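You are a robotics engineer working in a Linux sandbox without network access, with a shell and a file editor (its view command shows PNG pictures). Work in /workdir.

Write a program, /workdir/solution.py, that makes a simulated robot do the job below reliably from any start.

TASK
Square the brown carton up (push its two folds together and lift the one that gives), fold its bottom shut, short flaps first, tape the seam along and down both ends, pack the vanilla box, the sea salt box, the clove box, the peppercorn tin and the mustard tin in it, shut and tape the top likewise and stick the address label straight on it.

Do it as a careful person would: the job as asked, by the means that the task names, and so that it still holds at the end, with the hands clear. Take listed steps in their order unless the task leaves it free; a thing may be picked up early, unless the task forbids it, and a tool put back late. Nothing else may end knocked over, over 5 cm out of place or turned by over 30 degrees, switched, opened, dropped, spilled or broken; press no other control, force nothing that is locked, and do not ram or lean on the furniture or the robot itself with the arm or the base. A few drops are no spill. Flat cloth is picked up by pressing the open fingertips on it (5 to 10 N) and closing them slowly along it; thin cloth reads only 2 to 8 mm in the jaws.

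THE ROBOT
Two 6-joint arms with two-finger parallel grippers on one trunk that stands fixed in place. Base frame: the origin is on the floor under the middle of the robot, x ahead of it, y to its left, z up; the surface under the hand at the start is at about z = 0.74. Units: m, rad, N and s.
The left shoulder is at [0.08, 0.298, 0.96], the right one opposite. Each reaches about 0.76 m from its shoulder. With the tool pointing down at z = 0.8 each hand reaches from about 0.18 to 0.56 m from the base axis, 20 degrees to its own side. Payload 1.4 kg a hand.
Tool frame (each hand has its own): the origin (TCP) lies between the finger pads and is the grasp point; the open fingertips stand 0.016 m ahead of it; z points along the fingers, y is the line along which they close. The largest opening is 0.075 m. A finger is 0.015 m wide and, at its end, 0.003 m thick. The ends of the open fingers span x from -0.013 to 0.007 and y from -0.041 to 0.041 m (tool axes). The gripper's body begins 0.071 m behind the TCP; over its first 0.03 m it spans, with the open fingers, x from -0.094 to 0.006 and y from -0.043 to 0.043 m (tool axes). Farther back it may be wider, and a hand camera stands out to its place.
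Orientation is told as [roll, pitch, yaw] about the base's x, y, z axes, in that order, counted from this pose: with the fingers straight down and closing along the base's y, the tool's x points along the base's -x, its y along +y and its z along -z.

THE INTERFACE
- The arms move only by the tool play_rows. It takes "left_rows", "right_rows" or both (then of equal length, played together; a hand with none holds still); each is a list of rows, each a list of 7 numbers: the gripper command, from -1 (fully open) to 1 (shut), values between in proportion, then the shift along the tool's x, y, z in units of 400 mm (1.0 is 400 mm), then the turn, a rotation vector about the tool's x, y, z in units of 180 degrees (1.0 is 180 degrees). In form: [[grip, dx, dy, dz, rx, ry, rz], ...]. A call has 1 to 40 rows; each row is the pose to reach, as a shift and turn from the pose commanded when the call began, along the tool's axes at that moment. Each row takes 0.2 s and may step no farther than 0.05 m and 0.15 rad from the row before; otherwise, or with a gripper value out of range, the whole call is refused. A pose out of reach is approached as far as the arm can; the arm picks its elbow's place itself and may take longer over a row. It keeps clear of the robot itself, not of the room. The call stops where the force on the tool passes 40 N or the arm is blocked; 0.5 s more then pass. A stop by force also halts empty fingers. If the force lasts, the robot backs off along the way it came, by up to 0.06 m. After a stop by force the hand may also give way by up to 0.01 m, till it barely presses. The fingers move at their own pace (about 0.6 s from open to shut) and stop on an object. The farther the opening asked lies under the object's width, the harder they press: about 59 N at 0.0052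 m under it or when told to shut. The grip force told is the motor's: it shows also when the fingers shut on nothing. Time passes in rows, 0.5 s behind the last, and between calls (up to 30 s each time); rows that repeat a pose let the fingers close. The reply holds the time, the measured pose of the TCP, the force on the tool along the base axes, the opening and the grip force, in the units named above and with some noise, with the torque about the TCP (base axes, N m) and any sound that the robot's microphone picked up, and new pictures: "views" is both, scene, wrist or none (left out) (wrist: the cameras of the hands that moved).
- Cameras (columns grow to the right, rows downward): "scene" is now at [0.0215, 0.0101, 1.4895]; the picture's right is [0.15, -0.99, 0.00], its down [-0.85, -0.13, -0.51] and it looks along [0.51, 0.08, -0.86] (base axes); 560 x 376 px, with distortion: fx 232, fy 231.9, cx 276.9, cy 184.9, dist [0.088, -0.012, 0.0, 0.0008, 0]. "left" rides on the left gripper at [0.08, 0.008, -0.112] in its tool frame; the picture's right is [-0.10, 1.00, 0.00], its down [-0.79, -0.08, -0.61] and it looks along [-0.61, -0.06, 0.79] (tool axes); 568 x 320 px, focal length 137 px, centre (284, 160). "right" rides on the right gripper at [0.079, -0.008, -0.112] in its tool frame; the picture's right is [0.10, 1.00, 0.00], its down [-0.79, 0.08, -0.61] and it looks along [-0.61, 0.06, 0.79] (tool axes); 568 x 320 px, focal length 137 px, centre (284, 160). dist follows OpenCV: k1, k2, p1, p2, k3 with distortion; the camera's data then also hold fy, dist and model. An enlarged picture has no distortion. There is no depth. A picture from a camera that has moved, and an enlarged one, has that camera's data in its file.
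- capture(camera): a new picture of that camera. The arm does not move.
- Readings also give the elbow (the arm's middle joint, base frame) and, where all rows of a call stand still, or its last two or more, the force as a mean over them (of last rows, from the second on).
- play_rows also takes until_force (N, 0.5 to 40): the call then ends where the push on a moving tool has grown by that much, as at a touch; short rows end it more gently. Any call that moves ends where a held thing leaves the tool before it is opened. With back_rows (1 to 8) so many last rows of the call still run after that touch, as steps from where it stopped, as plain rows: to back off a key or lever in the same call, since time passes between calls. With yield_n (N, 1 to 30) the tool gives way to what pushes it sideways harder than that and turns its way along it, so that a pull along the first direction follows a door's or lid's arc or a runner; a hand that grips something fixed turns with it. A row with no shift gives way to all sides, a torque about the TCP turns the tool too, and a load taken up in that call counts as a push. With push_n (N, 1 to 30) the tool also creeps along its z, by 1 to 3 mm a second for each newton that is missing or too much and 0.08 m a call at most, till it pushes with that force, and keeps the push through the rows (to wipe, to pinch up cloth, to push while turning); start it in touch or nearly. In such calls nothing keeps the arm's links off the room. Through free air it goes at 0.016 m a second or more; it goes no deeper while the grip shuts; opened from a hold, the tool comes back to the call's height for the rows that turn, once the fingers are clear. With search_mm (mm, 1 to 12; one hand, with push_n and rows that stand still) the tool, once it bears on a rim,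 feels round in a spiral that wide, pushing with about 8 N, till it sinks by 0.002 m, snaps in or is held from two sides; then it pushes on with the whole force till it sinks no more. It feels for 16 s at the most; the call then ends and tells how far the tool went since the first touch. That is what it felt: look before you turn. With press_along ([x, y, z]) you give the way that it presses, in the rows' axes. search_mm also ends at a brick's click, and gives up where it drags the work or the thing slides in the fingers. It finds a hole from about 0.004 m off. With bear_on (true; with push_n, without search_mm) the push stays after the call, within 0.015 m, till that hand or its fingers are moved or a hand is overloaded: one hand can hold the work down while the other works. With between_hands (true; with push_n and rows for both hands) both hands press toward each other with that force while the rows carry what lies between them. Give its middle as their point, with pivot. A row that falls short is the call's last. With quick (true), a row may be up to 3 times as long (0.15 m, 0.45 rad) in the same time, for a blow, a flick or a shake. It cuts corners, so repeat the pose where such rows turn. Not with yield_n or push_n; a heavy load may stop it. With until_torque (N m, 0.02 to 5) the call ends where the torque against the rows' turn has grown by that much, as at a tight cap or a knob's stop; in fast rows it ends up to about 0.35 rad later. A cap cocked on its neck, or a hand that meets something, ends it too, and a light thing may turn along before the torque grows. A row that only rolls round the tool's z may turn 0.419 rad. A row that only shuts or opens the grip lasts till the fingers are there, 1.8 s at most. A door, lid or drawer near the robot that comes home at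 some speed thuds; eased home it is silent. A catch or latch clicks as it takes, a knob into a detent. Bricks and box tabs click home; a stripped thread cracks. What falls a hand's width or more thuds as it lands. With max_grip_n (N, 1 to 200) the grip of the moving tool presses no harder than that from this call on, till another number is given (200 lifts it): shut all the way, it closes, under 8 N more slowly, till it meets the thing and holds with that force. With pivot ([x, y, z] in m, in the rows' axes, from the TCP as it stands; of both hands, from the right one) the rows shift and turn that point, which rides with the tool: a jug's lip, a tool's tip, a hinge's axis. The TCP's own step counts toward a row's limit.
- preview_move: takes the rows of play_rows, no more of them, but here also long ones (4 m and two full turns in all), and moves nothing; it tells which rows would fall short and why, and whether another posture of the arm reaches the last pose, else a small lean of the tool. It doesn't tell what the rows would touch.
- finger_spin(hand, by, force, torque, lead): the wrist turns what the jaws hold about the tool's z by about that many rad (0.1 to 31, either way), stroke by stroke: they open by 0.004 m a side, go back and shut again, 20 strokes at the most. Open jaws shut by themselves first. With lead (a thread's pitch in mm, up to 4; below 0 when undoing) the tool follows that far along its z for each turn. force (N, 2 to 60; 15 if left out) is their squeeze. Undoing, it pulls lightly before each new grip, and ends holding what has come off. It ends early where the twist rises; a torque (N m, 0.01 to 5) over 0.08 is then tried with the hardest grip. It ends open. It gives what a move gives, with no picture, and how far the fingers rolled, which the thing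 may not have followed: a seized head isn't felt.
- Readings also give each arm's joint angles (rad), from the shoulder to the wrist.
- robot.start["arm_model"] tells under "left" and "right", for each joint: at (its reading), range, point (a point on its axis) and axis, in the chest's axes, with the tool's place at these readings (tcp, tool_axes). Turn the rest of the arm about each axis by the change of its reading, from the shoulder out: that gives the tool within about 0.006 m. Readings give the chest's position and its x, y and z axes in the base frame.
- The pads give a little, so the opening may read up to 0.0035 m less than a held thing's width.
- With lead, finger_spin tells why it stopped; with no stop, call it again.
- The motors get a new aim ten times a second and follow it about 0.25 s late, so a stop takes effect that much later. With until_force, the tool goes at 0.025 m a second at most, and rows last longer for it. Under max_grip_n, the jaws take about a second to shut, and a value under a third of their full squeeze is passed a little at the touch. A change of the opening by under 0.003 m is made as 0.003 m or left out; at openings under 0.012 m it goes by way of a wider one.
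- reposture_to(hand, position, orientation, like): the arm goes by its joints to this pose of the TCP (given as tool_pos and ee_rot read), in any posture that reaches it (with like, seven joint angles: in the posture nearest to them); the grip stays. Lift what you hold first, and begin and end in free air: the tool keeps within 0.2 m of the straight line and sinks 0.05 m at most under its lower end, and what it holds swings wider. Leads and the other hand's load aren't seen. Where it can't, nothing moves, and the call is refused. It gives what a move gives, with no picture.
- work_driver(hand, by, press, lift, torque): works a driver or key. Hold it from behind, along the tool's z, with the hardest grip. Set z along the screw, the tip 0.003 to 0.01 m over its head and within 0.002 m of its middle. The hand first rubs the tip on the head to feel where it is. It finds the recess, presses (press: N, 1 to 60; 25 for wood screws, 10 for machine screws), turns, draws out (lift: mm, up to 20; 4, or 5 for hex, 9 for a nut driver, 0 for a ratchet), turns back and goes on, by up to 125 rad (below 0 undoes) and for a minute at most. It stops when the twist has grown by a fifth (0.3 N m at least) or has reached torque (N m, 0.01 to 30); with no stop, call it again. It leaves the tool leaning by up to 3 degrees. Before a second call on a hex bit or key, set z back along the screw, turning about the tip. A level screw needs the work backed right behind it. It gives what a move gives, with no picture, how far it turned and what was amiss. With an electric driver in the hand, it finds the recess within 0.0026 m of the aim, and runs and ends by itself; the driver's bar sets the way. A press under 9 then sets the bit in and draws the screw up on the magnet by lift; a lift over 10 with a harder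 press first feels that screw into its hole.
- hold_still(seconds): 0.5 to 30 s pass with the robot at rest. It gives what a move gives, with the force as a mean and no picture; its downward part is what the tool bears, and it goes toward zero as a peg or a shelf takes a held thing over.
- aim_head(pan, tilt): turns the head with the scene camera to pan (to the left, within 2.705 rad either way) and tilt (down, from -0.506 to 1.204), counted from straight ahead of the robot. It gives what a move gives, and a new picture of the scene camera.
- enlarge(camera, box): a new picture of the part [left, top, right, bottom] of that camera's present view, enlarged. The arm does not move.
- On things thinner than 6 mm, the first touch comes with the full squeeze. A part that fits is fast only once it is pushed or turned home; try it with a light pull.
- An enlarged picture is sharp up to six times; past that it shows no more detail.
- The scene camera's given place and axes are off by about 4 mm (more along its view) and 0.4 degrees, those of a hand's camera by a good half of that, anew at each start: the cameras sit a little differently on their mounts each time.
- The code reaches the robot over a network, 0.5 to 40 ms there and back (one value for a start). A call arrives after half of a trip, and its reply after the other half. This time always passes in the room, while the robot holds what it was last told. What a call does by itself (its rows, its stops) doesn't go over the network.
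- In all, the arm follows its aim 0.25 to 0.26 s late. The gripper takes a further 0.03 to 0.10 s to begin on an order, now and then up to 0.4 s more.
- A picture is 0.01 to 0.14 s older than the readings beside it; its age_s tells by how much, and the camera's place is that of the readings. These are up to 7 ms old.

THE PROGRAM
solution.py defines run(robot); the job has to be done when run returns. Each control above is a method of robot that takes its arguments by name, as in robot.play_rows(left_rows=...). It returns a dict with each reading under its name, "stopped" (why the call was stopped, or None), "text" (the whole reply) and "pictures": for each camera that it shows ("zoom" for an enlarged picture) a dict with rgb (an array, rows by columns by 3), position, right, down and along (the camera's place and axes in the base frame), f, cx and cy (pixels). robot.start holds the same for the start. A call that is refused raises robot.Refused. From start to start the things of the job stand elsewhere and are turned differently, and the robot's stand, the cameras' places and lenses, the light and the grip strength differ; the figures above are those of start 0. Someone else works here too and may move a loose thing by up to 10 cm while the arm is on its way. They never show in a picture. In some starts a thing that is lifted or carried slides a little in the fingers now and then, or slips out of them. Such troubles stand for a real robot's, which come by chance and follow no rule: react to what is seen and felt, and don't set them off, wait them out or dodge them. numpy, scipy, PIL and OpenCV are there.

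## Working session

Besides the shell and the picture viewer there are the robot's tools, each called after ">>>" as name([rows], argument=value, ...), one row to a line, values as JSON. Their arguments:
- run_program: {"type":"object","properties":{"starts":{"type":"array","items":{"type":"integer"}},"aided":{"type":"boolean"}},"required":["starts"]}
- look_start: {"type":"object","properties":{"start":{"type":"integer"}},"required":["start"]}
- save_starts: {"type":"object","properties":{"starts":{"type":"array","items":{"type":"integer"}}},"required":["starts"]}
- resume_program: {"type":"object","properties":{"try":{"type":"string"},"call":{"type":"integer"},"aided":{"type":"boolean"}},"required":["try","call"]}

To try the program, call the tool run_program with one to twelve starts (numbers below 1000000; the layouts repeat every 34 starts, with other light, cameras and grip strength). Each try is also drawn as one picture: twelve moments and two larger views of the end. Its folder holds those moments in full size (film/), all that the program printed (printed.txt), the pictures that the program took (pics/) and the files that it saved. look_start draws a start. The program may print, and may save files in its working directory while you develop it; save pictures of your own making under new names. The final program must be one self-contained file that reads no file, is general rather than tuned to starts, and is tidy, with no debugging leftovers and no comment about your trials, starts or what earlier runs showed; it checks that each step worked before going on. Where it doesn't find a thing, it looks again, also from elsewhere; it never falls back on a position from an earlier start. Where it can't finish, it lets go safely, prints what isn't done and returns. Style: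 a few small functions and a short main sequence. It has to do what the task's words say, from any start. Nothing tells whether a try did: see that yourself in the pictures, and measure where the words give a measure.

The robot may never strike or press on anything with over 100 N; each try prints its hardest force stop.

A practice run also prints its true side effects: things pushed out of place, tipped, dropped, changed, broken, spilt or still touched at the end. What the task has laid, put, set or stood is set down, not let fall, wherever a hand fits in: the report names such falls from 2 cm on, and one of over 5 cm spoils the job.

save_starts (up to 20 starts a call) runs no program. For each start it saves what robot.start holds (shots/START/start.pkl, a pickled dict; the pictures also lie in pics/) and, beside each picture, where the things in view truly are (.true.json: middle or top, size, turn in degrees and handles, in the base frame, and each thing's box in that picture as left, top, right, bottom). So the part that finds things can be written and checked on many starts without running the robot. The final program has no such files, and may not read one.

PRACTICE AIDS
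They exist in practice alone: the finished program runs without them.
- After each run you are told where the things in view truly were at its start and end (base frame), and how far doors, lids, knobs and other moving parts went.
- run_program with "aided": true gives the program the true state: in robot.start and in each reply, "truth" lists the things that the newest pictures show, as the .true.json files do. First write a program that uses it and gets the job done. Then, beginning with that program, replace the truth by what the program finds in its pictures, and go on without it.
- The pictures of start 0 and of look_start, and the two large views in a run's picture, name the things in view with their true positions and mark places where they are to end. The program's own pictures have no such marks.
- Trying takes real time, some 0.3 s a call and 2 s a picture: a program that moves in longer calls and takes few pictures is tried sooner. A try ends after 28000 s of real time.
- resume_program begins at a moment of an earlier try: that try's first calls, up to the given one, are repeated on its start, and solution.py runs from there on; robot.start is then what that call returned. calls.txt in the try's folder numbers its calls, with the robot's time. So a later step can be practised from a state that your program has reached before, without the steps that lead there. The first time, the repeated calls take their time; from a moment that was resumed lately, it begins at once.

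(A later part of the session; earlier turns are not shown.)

```bash
cd /workdir; cat /tmp/dry10.txt | tail -40; cat src/h_carton.py
```

```text
10: 10 ok t1091 cpu74 site [0.39 0.1 ] [ 0.455  0.04  71.   ] [ 0.46 -0.4  50.  ] shift6 slide1 spin7 | lay:l:carto-5 lift_to_site:r:addre*-4 lift_to_site:r:addre-3 take_label:r:addre-5 
22: 22 ok t1041 cpu85 site [0.4  0.05] [ 0.465  0.035 65.   ] [ 0.52 -0.4  50.  ] shift4 slide1 spin7 | lay:l:carto-7 cover_short_flaps:b:arms-2 take_label:r:addre-4 


# ---------------------------------------------------------------- moving and squaring the carton

FINGERTIP = vec(0.004, 0, 0.016)
AT_FOLD = {'left': (vec(0.004, -0.003, 0.016), rx(-33) @ attitude(0, 15), SHUT), 'right': (vec(0.004, 0.0075, 0.016), rx(38) @ attitude(0, 15), 0.009)}
OFF_FOLD = vec(0.004, 0.13, 0.02)
FLAT_RIM = np.vstack([grid(np.linspace(-0.126, 0.126, 13), (-0.255, 0.105), [0]), grid((-0.126, 0.126), np.linspace(-0.255, 0.105, 19), [0])])


def fixtures(bench):
    """What has to stay where it is, as obstacles."""
    return bench.boxes(bench.carton, *bench.items)


def choose_site(bench):
    """Choose where the carton is worked on, in easy reach and clear of the feeder, the leaflet and the table's edge.
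    Far to the left it has to be turned, or the right wrist would run out of roll."""
    spots = grid(np.arange(0.39, 0.47, 0.005), np.arange(-0.02, 0.13, 0.005), [0.8])
    room = np.min([distance(spots, box) for box in fixtures(bench)[1:]], 0)
    score = np.minimum(room - 0.24, 0) + np.minimum(bench.inside(spots) - 0.11, 0) - 0.3 * np.linalg.norm(spots[:, :2] - (0.425, 0), axis=1)
    score -= 0.5 * np.maximum(np.linalg.norm((spots - bench.right.base)[:, :2], axis=1) - 0.5, 0)
    x, y = spots[score.argmax(), :2]
    bench.site = vec(x, y, np.interp(y, (0.075, 0.095), (0, 12)))


def site_zone(bench):
    return upright(bench.site[0] + 0.015, bench.site[1], (0.36, 0.4, 0.1), TABLE)


def fold(angle):
    """Where the right fold is when the carton has opened by an angle, from the middle of the wall that it lies on."""
    return vec(0, -LENGTH / 2 - WIDTH * np.cos(angle * DEG), 0.002 + WIDTH * np.sin(angle * DEG))


def flat_room(bench, places):
    """The gap that the flat carton leaves to the fixtures at some places."""
    rims = (places * vec(1, 1, 0) + (TABLE + 0.005) * Z)[..., None, :] + FLAT_RIM @ np.swapaxes(rz(places[..., 2]), -1, -2)
    return np.min([distance(rims, box).min(-1) for box in fixtures(bench)[1:]], 0)


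def rate_squaring(bench, places):
    """How good some places of the flat carton are for squaring it; under zero they will not do."""
    origins, frames = places * vec(1, 1, 0) + TABLE * Z, rz(places[:, 2])
    scores = [100 * flat_room(bench, places), 100 * bench.inside(origins + frames @ fold(0)) - 3, 100 * bench.inside(origins) - 7, 100 * places[:, 0] - 34]
    for hand, path in zip(bench.hands, ([vec(0.004, 0.117, 0.002), OFF_FOLD], [fold(2) + vec(0.004, -0.012, 0), fold(45), fold(90), fold(135)])):
        hand.tip, axes, opening = AT_FOLD[hand.side]
        q, margin = hand.solve(origins[:, None] + np.array(path) @ np.swapaxes(frames, 1, 2), (frames @ axes)[:, None])
        scores += [6 * margin.min(1) - 0.06, 100 * clearance(hand, q, opening, fixtures(bench)[1:]).min(1) - 1.4]
        lifting = origins + frames @ vec(-0.018, 0.12 * hand.sign, 0.118), frames @ ry(-30 if hand.sign > 0 else -68) @ attitude(-90 * hand.sign, 52, 180)
        scores.append(10 * hand.solve(*lifting)[1] - 0.8 * (hand.sign > 0))
    return np.min(scores, 0)


def slide_path(start, via, goal):
    """Places of the flat carton on the way from start by via to goal; its middle moves in straight lines."""
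    middle = lambda place, sign: place + sign * apply(rz(place[..., 2]), WIDTH / 2 * Y)
    t = np.linspace(0, 1, 7)[:, None]
    a, b, c = (middle(place, -1)[..., None, :] for place in np.broadcast_arrays(start, via, goal))
    return middle(np.concatenate([a + t * (b - a), b + t[1:] * (c - b)], -2), 1)


def plan_slide(bench):
    """The way of the flat carton to a place where it can be squared, as a list of places."""
    start = bench.carton.place
    places = np.vstack([start, grid(np.arange(0.36, 0.51, 0.02), np.arange(-0.04, 0.29, 0.02), range(-30, 31, 10))])
    effort = np.linalg.norm((places - start) * vec(1, 1, 0.002), axis=1) + np.linalg.norm((places - bench.site) * vec(1, 1, 0.003), axis=1)
    goal = places[(np.minimum(rate_squaring(bench, places), 1.2) - 3 * effort + 0.3 * (places == start).all(1)).argmax()]
    detours = grid(np.arange(-0.09, 0.1, 0.03), np.arange(-0.09, 0.1, 0.03), vec(-0.4, 0, 0.4) * (goal - start)[2])
    paths = slide_path(start, slide_path(start, start, goal)[9] + detours, goal)
    room = np.minimum(flat_room(bench, paths), np.minimum(0.012, flat_room(bench, start) + np.linspace(0, 0.04, 13)))
    support = bench.inside(paths - apply(rz(paths[..., 2]), WIDTH / 2 * Y)).min(1)
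    return paths[(room.sum(1) + np.minimum(support - 0.07, 0) - 0.05 * np.linalg.norm(detours * vec(1, 1, 0.001), axis=1)).argmax()]


def squaring_zone(bench):
    """Where the flat carton and the hands will pass, as boxes."""
    path = plan_slide(bench)
    flat = lambda place, y, size: block(vec(*place[:2], TABLE) + rz(place[2]) @ (y * Y), rz(place[2]), size)
    return [flat(place, -0.075, (0.27, 0.38, 0.1)) for place in path[1:]] + [flat(path[-1], 0.06, (0.28, 0.24, 0.1)), site_zone(bench)]


def slide(bench, path):
    """Slide the flat carton along some places with a fingertip of each hand."""
    middles = path * vec(1, 1, 0) - apply(rz(path[:, 2]), WIDTH / 2 * Y) + (TABLE + 0.008) * Z
    turns, back = rz(path[:, 2] - path[:, 2].mean()), np.clip(0.43 - middles[:, 0].mean(), -0.03, 0.03)
    routes = {}
    for hand in bench.hands:
        hand.tip = FINGERTIP
        points = [way(p, attitude(-45 * hand.sign, 30), push=-6 * Z) for p in middles + turns @ vec(back, 0.095 * hand.sign, 0)]
        routes[hand] = suited(hand, points, SHUT, bench.boxes(bench.carton)[1:], range(-75, 76, 15), range(-24, 9, 8), middles[:, 1].mean())
    bench.approach({hand: way(route[0]['p'] + 0.04 * Z, route[0]['R'], opening=SHUT) for hand, route in routes.items()})
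    bench.move({hand: [way(route[0]['p']), dict(route[0], rows=3)] for hand, route in routes.items()}, 0.06)
    bench.track({hand: route[1:] + route[-1:] for hand, route in routes.items()}, 6.0, np.diag([1.0, 1, 0]))
    bench.move({hand: [way(hand.pose()[0], push=np.zeros(3)), way(hand.pose()[0] + 0.06 * Z)] for hand in routes}, 0.08)


def lay_out(bench):
    """Bring the flat carton to where both hands get at its folds."""
    for attempt in range(8):
        carton = bench.see_carton(0.5, 0.01)
        path = plan_slide(bench)
        if np.linalg.norm((path[-1] - carton.place) * vec(1, 1, 0.002)) < 0.03 and rate_squaring(bench, carton.place[None])[0] > -0.25 * attempt:
            return
        within = (np.abs(path - carton.place) < vec(0.15, 0.15, 36)).all(1)
        path = path[:max(2, within.cumprod().sum())]
        slide(bench, path[np.unique(np.linspace(0, len(path) - 1, 5).round().astype(int))])
        carton.place = path[-1]
    raise Failed('the flat carton does not slide into place')


def on_table(carton, point):
    return carton.at(*point - (BOARD + WIDTH / 2) * Z)


def meet_folds(bench, start):
    """Set a fingertip behind the left fold and push the carton against it with another. Gives how far that one lies off its fold.
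    A fold that slides in between the fingers needs more room there to open."""
    (left, right), carton = bench.hands, bench.carton
    F = carton.frame()[1]
    outside = {left: on_table(carton, vec(0.004, LENGTH / 2 + 0.008, 0.002)), right: on_table(carton, fold(start) + vec(0.004, -0.012, 0))}
    for hand in outside:
        hand.tip = AT_FOLD[hand.side][0]
    bench.approach({hand: way(outside[hand] + 0.025 * Z, F @ AT_FOLD[hand.side][1], opening=AT_FOLD[hand.side][2]) for hand in outside})
    bench.move({hand: way(outside[hand], push=-1.5 * Z * (hand is left or start < 8)) for hand in outside}, 0.05)
    raised = (right.pose()[0] - outside[right])[2] + 0.001 + (3.4 < start < 8) * WIDTH * np.sin((start - 2.3) * DEG)
    carton.place = carton.place + F @ vec(0, (left.pose()[0] - outside[left]) @ F @ Y + 0.011, 0)
    end = on_table(carton, fold(start)) + raised * Z
    bench.move({right: [way(outside[right] + raised * Z, push=np.zeros(3)), way(end), way(push=F @ (4 * Y))]}, 0.03)
    bench.move({left: way(push=F @ vec(0, -6, -2)), right: way(push=F @ (6 * Y))})
    beyond = lambda: (right.pose()[0] - end) @ F @ Y
    if beyond() > 0.008:
        bench.move({right: way(opening=0.02, rows=4)})
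    return raised * Z + F @ Y * beyond()


def open_tube(bench, start, force):
    """Push the folds together and lift the right one till the carton is square."""
    (left, right), carton = bench.hands, bench.carton
    offset, F = meet_folds(bench, start), carton.frame()[1]
    apart = lambda: np.linalg.norm(left.pose()[0] - right.pose()[0])
    chord = lambda angle: np.linalg.norm(fold(angle) - vec(0, LENGTH / 2, 0.002))

    def bend(angles, force):
        pushes = [F @ rx(-angle) @ vec(0, min(force, np.interp(angle, [20, 40, 60], [force, 7, 3.5])), 1.5) for angle in angles]
        bench.move({right: [way(on_table(carton, fold(angle)) + offset, push=push) for angle, push in zip(angles, pushes)],
                    left: [way(push=-push * vec(1, 1, 0) - 2 * Z) for push in pushes]}, 0.05)

    slack = apart() - chord(start)
    if start < 40:
        bend([start + 3, *np.arange(start + 3, 47, 3), 48], force)
        if abs(apart() - chord(48) - slack) > 0.019:
            bend([40, 30, 20, 10, 3], 3)
            raise Failed('the folds did not give')
    bend(np.arange(np.clip(start, 48, 86) + 4, 93, 4), force)
    if (right.pose(right.goal)[0] - right.pose()[0])[2] > 0.012:
        bend(range(80, 19, -10), 0)
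        raise Failed('the finger slipped off the fold')


def square_up(bench, forces):
    """Open the carton and bend it well past square, so that it springs back to square."""
    (left, right), carton = bench.hands, bench.carton
    if bench.see_carton(25, 0.01 if carton.shear > 170 else 3).shear > 170:
        carton.shear = 178.0
        lay_out(bench)
    open_tube(bench, 180 - carton.shear, next(forces))
    F, carton.shear = carton.frame()[1], 88.0
    bench.move({left: [way(push=np.zeros(3)), way(on_table(carton, OFF_FOLD))]})
    bench.park(left, wide=True)
    press = lambda angle, force: way(on_table(carton, fold(angle)), push=force * F @ vec(0, 0.2 - np.cos(angle * DEG), -np.sin(angle * DEG)))
    bench.move({right: [press(angle, 4) for angle in range(96, 137, 4)]})
    bench.wait(30)
    bench.move({right: [press(angle, 1) for angle in range(130, 105, -4)]})
    bench.move({right: [way(on_table(carton, fold(100) + 0.012 * Z), push=np.zeros(3)), way(on_table(carton, fold(90) + vec(0, -0.07, 0.04)))]}, 0.05)
    bench.park(right)
    if abs(bench.see_carton(25).shear - 90) > 8:
        raise Failed('the carton does not stay square')


def lifting_route(bench, hand, middles, frames):
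    """Waypoints on which two fingertips go to an end wall, go along with the carton and leave it.
    Their pads grip only while the fingers stand within 40 degrees of square to the wall."""
    hand.tip, t = vec(0.005, 0, 0.016), np.clip(np.linspace(-1 / 3, 4 / 3, 11), 0, 1)
    near, up = (0.035, 0.018) if bench.carton.standing else (0.022, 0.038)
    away = np.outer([1] + [0] * 9 + [1], (0, 0.02 * hand.sign, 0.012))
    places = middles + frames @ vec(-near, 0.1085 * hand.sign, up) + away
    g = grid((15, 30, *range(40, 81, 5)), (26, 32, 38), (26, 32, 38, 48, 58)[:3 + 2 * bench.carton.braced()], (0, 8))
    axes = frames @ ry(-g[:, :1] - g[:, 3:] * (t - 0.5)) @ attitude(-90 * hand.sign, 90 - g[:, 1:2] - t ** 3 * (g[:, 2:3] - g[:, 1:2]), 180)
    score = rate(hand, np.broadcast_to(places, axes.shape[:-1]), axes, 0.05, bench.boxes(bench.carton)) - (((g - (55, 32, 32, 0)) / (50, 40, 16, 10)) ** 2).sum(1)
    return [way(p, R, push=-9 * hand.sign * frame @ Y) for p, R, frame in zip(places, axes[score.argmax()], frames)]


def lift_to_site(bench, after, angle):
    """Take the carton between both hands by its ends, turn its near side up by an angle and set it down as it is to be after."""
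    carton, t = bench.carton, np.linspace(0, 1, 7)
    (start, F), end = carton.frame(), after.frame()[0]
    frames = (rz(carton.place[2] + t * (after.place - carton.place)[2]) @ ry(angle * t))[[0, 0, *range(7), 6, 6]]
    lowest = ((np.vstack(carton.solids()).reshape(-1, 3) - start) @ F @ frames[2:-2, 2].T).min(0)
    middles = np.array([start] * 2 + [vec(*(start + k * (end - start))[:2], TABLE + 0.02 - z) for k, z in zip(t, lowest)] + [end] * 2)
    routes = {hand: lifting_route(bench, hand, middles, frames) for hand in bench.hands}
    bench.approach({hand: dict(route[0], opening=0.05) for hand, route in routes.items()})
    bench.move({hand: [way(route[1]['p']), dict(route[1], rows=3)] for hand, route in routes.items()}, 0.05)
    if abs(np.linalg.norm(bench.left.pose()[0] - bench.right.pose()[0]) - 0.217) > 0.018:
        raise Failed('the hands did not get the carton between them')
    bench.move({hand: route[2:-2] for hand, route in routes.items()}, 0.1)
    before = carton.but(place=after.place)
    vars(carton).update(vars(after))
    bench.move({hand: [route[-2], way(push=route[-2]['push'] - Z, rows=2), way(push=np.zeros(3)), way(route[-1]['p'])] for hand, route in routes.items()}, 0.05)
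    try:
        bench.see_carton()
    except Failed:
        vars(carton).update(vars(before))
        raise


def roll_over(bench, standing):
    """Turn the carton's near side up, so that it stands if it lay and lies if it stood."""
    carton = bench.see_carton()
    if (np.abs(carton.place - bench.site) > vec(0.025, 0.035, 10)).any():
        lift_to_site(bench, carton.but(place=bench.site), 0)
    if carton.standing != standing:
        low, high = (carton.low, carton.high) if carton.standing else (np.where(carton.high > 60, 90.0, 0.0), np.zeros(4))
        lift_to_site(bench, carton.but(place=bench.site, standing=standing, low=low, high=high, shear=90.0), 90)


def spin(bench, goal, sides):
    """Turn the standing carton on the table between fingertips, at its ends or at its long sides, where the open right hand keeps it in line."""
    carton, routes = bench.carton, {}
    start, above = carton.place, 0.02 if carton.low.min() < 60 else 0.03
    for hand in bench.hands:
        hand.tip, points, lining = FINGERTIP, [], sides and hand is bench.right
        for t, gap in [(0, 0.025), *[(t, 0) for t in np.linspace(0, 1, 7)], (1, 0.025)]:
            place = start + t * (goal - start)
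            (middle, F), yaw = carton.frame(place), place[2]
            out = hand.sign * F @ (X if sides else Y)
            if hand is bench.left:
                axes = attitude(-92 if sides else 0.9 * yaw - 90, 58)
            else:
                axes = attitude(yaw, 58) if sides else attitude(80 + 0.14 * yaw, 62, 0.35 * yaw)
            points.append(way(middle + out * ((WIDTH if sides else LENGTH) / 2 + BOARD + gap) + above * Z, axes, push=-(5 + 2 * sides) * out, opening=OPEN * lining))
        routes[hand] = suited(hand, points, OPEN * lining, bench.boxes(carton), [0] if lining else range(-20, 21, 10), range(-18, 13, 6))
    bench.approach({hand: route[0] for hand, route in routes.items()})
    bench.move({hand: [way(route[1]['p']), dict(route[1], rows=3)] for hand, route in routes.items()}, 0.05)
    bench.move({hand: route[2:-1] for hand, route in routes.items()}, 0.08)
    carton.place = goal + vec(0, 0, (start - goal)[2] * (0 if sides else 0.2))
    bench.move({hand: [way(push=np.zeros(3)), way(route[-1]['p'])] for hand, route in routes.items()}, 0.05)


def steer(bench, goal):
    """Bring the standing carton to a place, and see it there."""
    for _ in range(6):
        now = bench.see_carton().place
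        if (np.abs(now - goal) < vec(0.018, 0.018, 6)).all():
            return bench.carton
        sides = now[2] > (33 if goal[2] > 45 else 50)
        yaw = max(goal[2], 38) if sides else min(1.15 * goal[2] - 0.15 * now[2], 52)
        part = np.clip((yaw - now[2]) / (goal[2] - now[2]), 0, 1) if abs(goal[2] - now[2]) > 15 else 1
        spin(bench, vec(*(now + part * (goal - now))[:2], yaw), sides)
    raise Failed('the carton does not turn into place')
```

```bash
cd /workdir; cat src/a_motion.py; cat src/l_main.py
```

```text
import contextlib
import copy
import itertools
import re

import cv2
import numpy as np
from scipy import ndimage
from scipy.spatial.transform import Rotation

X, Y, Z = np.eye(3)
DEG = np.pi / 180
DOWN = np.diag([-1.0, 1.0, -1.0])
OPEN, SHUT = 0.075, 0.0
TABLE = 0.74


class Failed(Exception):
    """A step that could not be done."""


class Lost(Failed):
    """A thing that is nowhere to be seen."""


class Stopped(Failed):
    """A move that the robot broke off."""


# ---------------------------------------------------------------- geometry

def vec(*values):
    return np.array(values, float)


def unit(v):
    return v / np.linalg.norm(v, axis=-1, keepdims=True)


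def turn(axis, angle):
    """Rotation matrices about a unit axis, by angles in radians."""
    k = np.cross(np.eye(3), axis)
    angle = np.asarray(angle, float)[..., None, None]
    return np.eye(3) + np.sin(angle) * k + (1 - np.cos(angle)) * (k @ k)


def rx(degrees):
    return turn(X, np.multiply(degrees, DEG))


def ry(degrees):
    return turn(Y, np.multiply(degrees, DEG))


def rz(degrees):
    return turn(Z, np.multiply(degrees, DEG))


def rotvec(R):
    return Rotation.from_matrix(R).as_rotvec()


def apply(R, v):
    return (R @ np.asarray(v, float)[..., None])[..., 0]


def grid(*axes):
    """All combinations of some values, one to a row."""
    return np.stack(np.meshgrid(*axes, indexing='ij'), -1).reshape(-1, len(axes)).astype(float)


def attitude(yaw, lean, roll=0):
    """Tool axes with the fingers leaning from straight down toward yaw, and rolled about themselves."""
    return rz(yaw) @ ry(np.negative(lean)) @ DOWN @ rz(roll)


def wrap(degrees, period=360):
    return (degrees + period / 2) % period - period / 2


# ---------------------------------------------------------------- arms

LINKS = np.array([[0.02, 0, 0], [0, 0, 0.264], [-0.06, 0, 0.245], [0, 0, 0.074], [0, 0, 0], [0.044, 0, 0.1663]])
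AXES = (Z, Y, Y, Y, X, Z)
LOW = vec(-2.0, -1.53, 0.4, -1.535, -1.535, -2.059)
HIGH = vec(2.0, 2.05, 3.05, 1.535, 1.535, 2.059)
STIFFNESS = vec(80, 80, 80, 10, 10, 10)
STICTION = vec(0.008, 0.012, 0.006, 0.006, 0.005, 0.005)


def forward(base, q):
    """Tool place and axes, and the joints' places and axes, for joint angles q (..., 6)."""
    p, R, places, axes = np.broadcast_to(base, q.shape[:-1] + (3,)), np.eye(3), [], []
    for i, (axis, link) in enumerate(zip(AXES, LINKS)):
        R = R @ turn(axis, q[..., i])
        places.append(p)
        axes.append(R @ axis)
        p = p + R @ link
    return p, R, np.stack(places, -2), np.stack(axes, -2)


def inverse(base, p, R, offset=0.0):
    """Joint angles for tool poses, and how far (rad) they stay inside their limits."""
    wrist = p - R @ LINKS[5] - base
    q1 = np.arctan2(wrist[..., 1], wrist[..., 0])
    M = turn(Z, -q1) @ R
    pitch = np.arctan2(M[..., 0, 2], M[..., 2, 2])
    r = np.hypot(wrist[..., 0], wrist[..., 1]) - LINKS[0, 0] - LINKS[3, 2] * np.sin(pitch)
    z = wrist[..., 2] - LINKS[3, 2] * np.cos(pitch)
    upper, fore = np.linalg.norm(LINKS[1:3], axis=1)
    cosine = (r * r + z * z - upper ** 2 - fore ** 2) / (2 * upper * fore)
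    elbow = np.arccos(np.clip(cosine, -1, 1))
    q2 = np.arctan2(r, z) - np.arctan2(fore * np.sin(elbow), upper + fore * np.cos(elbow))
    q3 = elbow - np.arctan2(LINKS[2, 0], LINKS[2, 2])
    q4 = wrap(pitch - q2 - q3, 2 * np.pi)
    q5 = np.arcsin(np.clip(-M[..., 1, 2], -1, 1))
    q = np.stack([q1, q2, q3, q4, q5, np.arctan2(M[..., 1, 0], M[..., 1, 1])], -1)
    return q, np.minimum(np.minimum(q - offset - LOW, HIGH - q + offset).min(-1), 3 * (1 - cosine) - 0.04)


class Hand:
    """One arm: where it is, where it is meant to be, and the command that makes up for its softness."""

    def __init__(self, side, reading):
        self.side, self.sign = side, 1 if side == 'left' else -1
        self.base = self.seat = vec(0.06, 0.3 * self.sign, 0.96)
        self.offset = np.zeros(6)
        self.tip, self.push, self.opening = np.zeros(3), np.zeros(3), OPEN
        self.mass, self.centre, self.load = 0.0, np.zeros(3), np.zeros((0, 4))
        self.bias, self.heading = np.zeros(6), np.zeros(6)
        self.read(reading)
        self.goal = self.command = self.q

    def read(self, reading):
        R = Rotation.from_euler('xyz', reading[self.side + '_ee_rot']).as_matrix() @ DOWN
        self.q = inverse(self.seat, np.array(reading[self.side + '_tool_pos']), R)[0] + self.offset
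        self.width = reading[self.side + '_width']

    def correct(self, shift, offset):
        """Take into account how far the arm's base and joints truly lie from their readings."""
        self.q, self.goal, self.command = (q + offset - self.offset for q in (self.q, self.goal, self.command))
        self.base, self.offset = self.seat + shift, offset

    def told(self, q):
        """The tool's pose as the robot reads it."""
        return forward(self.seat, q - self.offset)[:2]

    def pose(self, q=None):
        """Place of the working point (tip), and the tool's axes."""
        p, R = forward(self.base, self.q if q is None else q)[:2]
        return p + R @ self.tip, R

    def solve(self, p, R):
        return inverse(self.base, p - R @ self.tip, R, self.offset)

    def give(self, q, point, force):
        """How far a force at a point of the tool bends the joints."""
        p, R, places, axes = forward(self.base, q)
        return apply(np.cross(axes, (p + R @ point)[..., None, :] - places), force) / STIFFNESS

    def aim(self, q, push, heading):
        """The command under which the arm rests at q and pushes with that force."""
        lead = self.give(q, self.centre, 9.81 * self.mass * Z) + self.give(q, self.tip, push)
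        return np.clip(q + lead + self.bias + 0.7 * STICTION * heading, LOW + self.offset + 0.005, HIGH + self.offset - 0.005)

    def reckon(self):
        """In free air: tell from where the arm rests what its command must be."""
        self.goal, self.command = self.q, self.aim(self.q, self.push, self.heading)

    def lag(self):
        """How far the tip is from where it is meant to be."""
        return np.linalg.norm(self.pose(self.goal)[0] - self.pose()[0])


def way(p=None, R=None, **more):
    """A waypoint: tip place p and axes R, or joint angles q; opening, push (N) and rows are optional."""
    return dict(p=p, R=R, **more)


class Body:
    """Moves the two hands through waypoints."""

    def __init__(self, robot):
        self.robot, self.heard = robot, ''
        self.left, self.right = self.hands = Hand('left', robot.start), Hand('right', robot.start)

    def note(self, reply):
        for hand in self.hands:
            hand.read(reply)
        self.heard += reply['text'] + '\n'
        return reply

    def sounds(self):
        return ' '.join(line for line in self.heard.splitlines() if line.startswith('heard'))

    def wait(self, seconds):
        for passed in range(0, seconds, 30):
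            self.note(self.robot.hold_still(seconds=min(30, seconds - passed)))

    def steps(self, hand, start, point, count):
        """Joint angles, pushes and openings on the way from one state to a waypoint."""
        q0, push0, opening = start
        t = np.arange(1, count + 1)[:, None] / count
        if 'q' in point:
            q = q0 + t * (point['q'] - q0)
        else:
            (p0, R0), (p1, R1) = hand.pose(q0), self.end(hand, q0, point)
            q, margin = hand.solve(p0 + t * (p1 - p0), Rotation.from_rotvec(t * rotvec(R1 @ R0.T)).as_matrix() @ R0)
            if margin.min() < -0.02:
                raise Failed('the %s hand cannot reach %s' % (hand.side, p1.round(3)))
        pushes = push0 + t * (np.asarray(point.get('push', push0)) - push0)
        return [(a, b, point.get('opening', opening)) for a, b in zip(q, pushes)]

    @staticmethod
    def end(hand, q0, point):
        p, R = hand.pose(point.get('q', q0))
        return (p if point['p'] is None else np.asarray(point['p'], float)), (R if point['R'] is None else point['R'])

    def rows_needed(self, hand, start, point, speed):
        (p0, R0), (p1, R1) = hand.pose(start[0]), self.end(hand, start[0], point)
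        swing = np.abs(point['q'] - start[0]).max() if 'q' in point else 0
        angle = max(swing, np.linalg.norm(rotvec(R1 @ R0.T)))
        change = np.linalg.norm(point.get('push', start[1]) - start[1])
        rows = max(np.linalg.norm(p1 - p0) / (0.2 * speed), angle / min(0.12, 0.05 + speed), change / 3)
        return max(int(np.ceil(rows - 1e-6)), point.get('rows', 1))

    def move(self, routes, speed=0.2, **options):
        """Take each hand through its waypoints, in step with the other."""
        routes = {h: r if isinstance(r, list) else [r] for h, r in routes.items()}
        states = {h: [(h.goal, h.push, h.opening)] for h in routes}
        for i in range(max(map(len, routes.values()))):
            points = {h: r[i] if i < len(r) else way() for h, r in routes.items()}
            count = max(self.rows_needed(h, states[h][-1], points[h], speed) for h in routes)
            for h in routes:
                states[h] += self.steps(h, states[h][-1], points[h], count)
        frames = [{h: (h.command, h.heading, *states[h][0]) for h in routes}]
        for i in range(1, len(next(iter(states.values())))):
            frame = {}
            for h in routes:
                q, push, opening = states[h][i]
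                heading = np.clip(frames[-1][h][1] + (q - states[h][i - 1][0]) / 0.006, -1, 1)
                frame[h] = (h.aim(q, push, heading), heading, q, push, opening)
            frames += self.fill(frames[-1], frame)
        self.play(frames[1:], **options)

    @staticmethod
    def fill(before, after):
        """The frames that lead to the next one within the step limits of a row."""
        count = 1
        for h in after:
            (p0, R0), (p1, R1) = h.told(before[h][0]), h.told(after[h][0])
            count = max(count, int(max(np.linalg.norm(p1 - p0) / 0.046, np.linalg.norm(rotvec(R1 @ R0.T)) / 0.135)) + 1)
        return [{h: (before[h][0] + (after[h][0] - before[h][0]) * k / count, *after[h][1:]) for h in after}
                for k in range(1, count + 1)]

    def send(self, frames, **options):
        """Play as many frames as fit in one call; gives the reply and how many were played."""
        rows = {}
        for h in frames[0]:
            (p0, R0), (p, R) = h.told(h.command), h.told(np.array([f[h][0] for f in frames]))
            grip = [1 - 2 * min(f[h][4], OPEN) / OPEN for f in frames]
            rows[h.side + '_rows'] = np.column_stack([grip, (p - p0) @ R0 / 0.4, rotvec(R0.T @ R) / np.pi])
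        far = np.any([(np.abs(r[:, 1:4]).max(1) > 0.98) | (np.linalg.norm(r[:, 4:], axis=1) > 0.9) for r in rows.values()], 0)
        count = int(np.argmax(far)) if far.any() else len(far)
        reply = self.note(self.robot.play_rows(**{name: r[:count].tolist() for name, r in rows.items()}, **options))
        row = re.search(r'(?:stopped in|the arm can:) row (\d+)', reply['text'])
        return reply, min(int(row[1]), count) if row else count

    def play(self, frames, stalls=3, **options):
        """Play frames. A stop ends them, unless an arm only stalled near its course: then both take up their loads again,
        the stalled one less of it each time, and go on."""
        while frames:
            reply, count = self.send(frames[:40], **options)
            for h, state in frames[count - 1].items():
                h.command, h.heading, h.goal, h.push, h.opening = state
            frames, stopped = frames[count:], reply['stopped'] or ''
            short = [h for h in self.hands if h.side + ' hand out of reach' in reply['text']]
            if stopped:
                stalled = stalls and 'blocked;' in stopped and all(h.lag() < 0.03 + 0.05 * h.mass for h in self.hands)
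                share = {h: (stalls / 3) ** 2 if h.side in stopped else 1 for h in self.hands}
                again = {h: (h.q + share[h] * (h.aim(h.q, h.push, h.heading) - h.q), h.heading, h.q, h.push, h.opening) for h in self.hands}
                for h in self.hands:
                    h.command, h.goal, h.push = h.q, h.q, np.zeros(3)
                if not stalled:
                    raise Stopped(stopped)
                stalls -= 1
                self.play(self.fill({h: (h.q,) for h in self.hands}, again), stalls)
                frames = frames and self.fill({h: (h.command,) for h in self.hands}, frames[0]) + frames[1:]
            elif short:
                for h in short:
                    if not h.push.any():
                        h.reckon()
                raise Stopped('a hand is out of reach')

    def settle(self, *hands):
        """In free air: learn how far the joints rest off their aim, and go to the aim once more.
        More than their friction explains is no bias of the joints, but a shift of the commanded pose."""
        routes = {h: way(q=h.goal, rows=2) for h in hands}
        for h in hands:
            bias = h.bias + h.command - h.aim(h.q, h.push, h.heading)
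            h.bias = bias * (np.abs(bias).max() < DEG)
            h.reckon()
        self.move(routes)

    def track(self, routes, most=6.0, free=np.eye(3), give_up=1.0):
        """Like move, but after each waypoint push harder, by `most` N at the most, toward where a hand lags."""
        extra = {h: np.zeros(3) for h in routes}
        for points in zip(*routes.values()):
            self.move({h: dict(point, push=point['push'] + extra[h]) for h, point in zip(routes, points)}, 0.08)
            for h in routes:
                if h.lag() > give_up:
                    raise Failed('the %s hand is held up' % h.side)
                extra[h] = extra[h] + 160 * free @ (h.pose(h.goal)[0] - h.pose()[0])
                extra[h] *= min(1, most / (np.linalg.norm(extra[h]) + 1e-9))


# ---------------------------------------------------------------- the job

def clear_hands(bench, hands):
    """Stop pushing and take empty hands away, whichever of them can go first."""
    nudges = [{hand: way(hand.pose()[0] + 0.012 * vec(0, hand.sign, 1))} for hand in hands]
    for routes in [{hand: way(q=hand.q, push=np.zeros(3)) for hand in hands}] + nudges:
        with contextlib.suppress(Failed):
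            bench.move(routes)
    for hand in hands:
        with contextlib.suppress(Failed):
            bench.park(hand)
    bench.park(*hands)
    for hand in hands:
        hand.reckon()


def let_go(bench, keep=False):
    """Set down what is held and clear the hands; if keep, the left hand and the gun stay as they are."""
    for hand, held in list(bench.held.items()):
        bench.move({hand: way(opening=SHUT, rows=6)})
        if hand.width < 0.008:
            if isinstance(held, Grip) and bench.carton.standing and distance(hand.pose()[0] * vec(1, 1, 0), upright(*bench.carton.place[:2], (WIDTH, LENGTH, 0))) < 0.001:
                bench.packed.append(held.thing)
            hand.load, hand.mass = np.zeros((0, 4)), 0.0
            del bench.held[hand]
        elif isinstance(held, Grip):
            boxes, held.width = bench.boxes(held.thing), hand.width
            points = held.setting(*free_spots(bench, hand, held.thing, [site_zone(bench)]), boxes, hand.base)[1]
            bench.approach({hand: points[0]}, boxes)
            lay(bench, held, points[1], held.width + 0.02, points[:1])
        elif not keep:
            lay_gun(bench, bench.gun.place, 0.08)
    hands = [hand for hand in bench.hands[keep:] if hand not in bench.held]
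    if hands:
        clear_hands(bench, hands)


def insist(bench, step, *details, keep=False):
    """Do a step; where it goes wrong, let go, look for the thing that it is about, and try again."""
    for attempt in range(5):
        try:
            if attempt:
                let_go(bench, keep)
                if details and isinstance(details[0], Thing) and details[0] not in bench.packed and bench.right not in bench.held:
                    bench.seek(details[:1], 1 if details[0] in bench.items else -1)
            return step(bench, *details)
        except Failed as trouble:
            if attempt == 4:
                raise
            print('Trying again:', trouble)


def prepare(bench):
    insist(bench, survey)
    insist(bench, calibrate, np.random.default_rng(0), iter((0.66, 0.62, 0.55, 0.5, 0.4)))
    choose_site(bench)
    choose_slant(bench)
    choose_gun_rest(bench)
    make_room(bench, squaring_zone(bench))


def square_carton(bench):
    insist(bench, square_up, itertools.cycle((18, 22, 25)))
    insist(bench, roll_over, True)


def shut_bottom(bench):
    insist(bench, shut_flaps, 150, 60)


def tape_carton(bench):
    insist(bench, tape_seam)


def pack_goods(bench):
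    insist(bench, steer, bench.site)
    insist(bench, roll_over, False)
    insist(bench, roll_over, True)
    insist(bench, spread_short_flaps)
    for thing in bench.items:
        insist(bench, pack, thing)


def shut_top(bench):
    insist(bench, shut_flaps, 132, 30)


def put_gun_back(bench):
    insist(bench, carry_gun, bench.gun, bench.gun_home)


def label_carton(bench):
    insist(bench, steer, choose_labelling_place(bench))
    stick_label(bench, insist(bench, fetch_label, bench.label, iter((-0.0015, 0.003, -0.006, 0.007, 0.011))))


STEPS = [('looking over the table', prepare), ('squaring the carton', square_carton), ('shutting its bottom', shut_bottom),
         ('taping its bottom', tape_carton), ('packing it', pack_goods), ('shutting its top', shut_top), ('taping its top', tape_carton),
         ('putting the tape gun back', put_gun_back), ('sticking the label on', label_carton)]


def run(robot):
    bench, steps = Bench(robot), list(STEPS)
    try:
        while steps:
            steps[0][1](bench)
            steps.pop(0)
    except (Failed, robot.Refused) as trouble:
        print('Stopped: %s. Not done: %s.' % (trouble, ', '.join(name for name, _ in steps)))
    try:
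        let_go(bench)
    except (Failed, robot.Refused) as trouble:
        print('The hands are not clear: %s.' % trouble)
```

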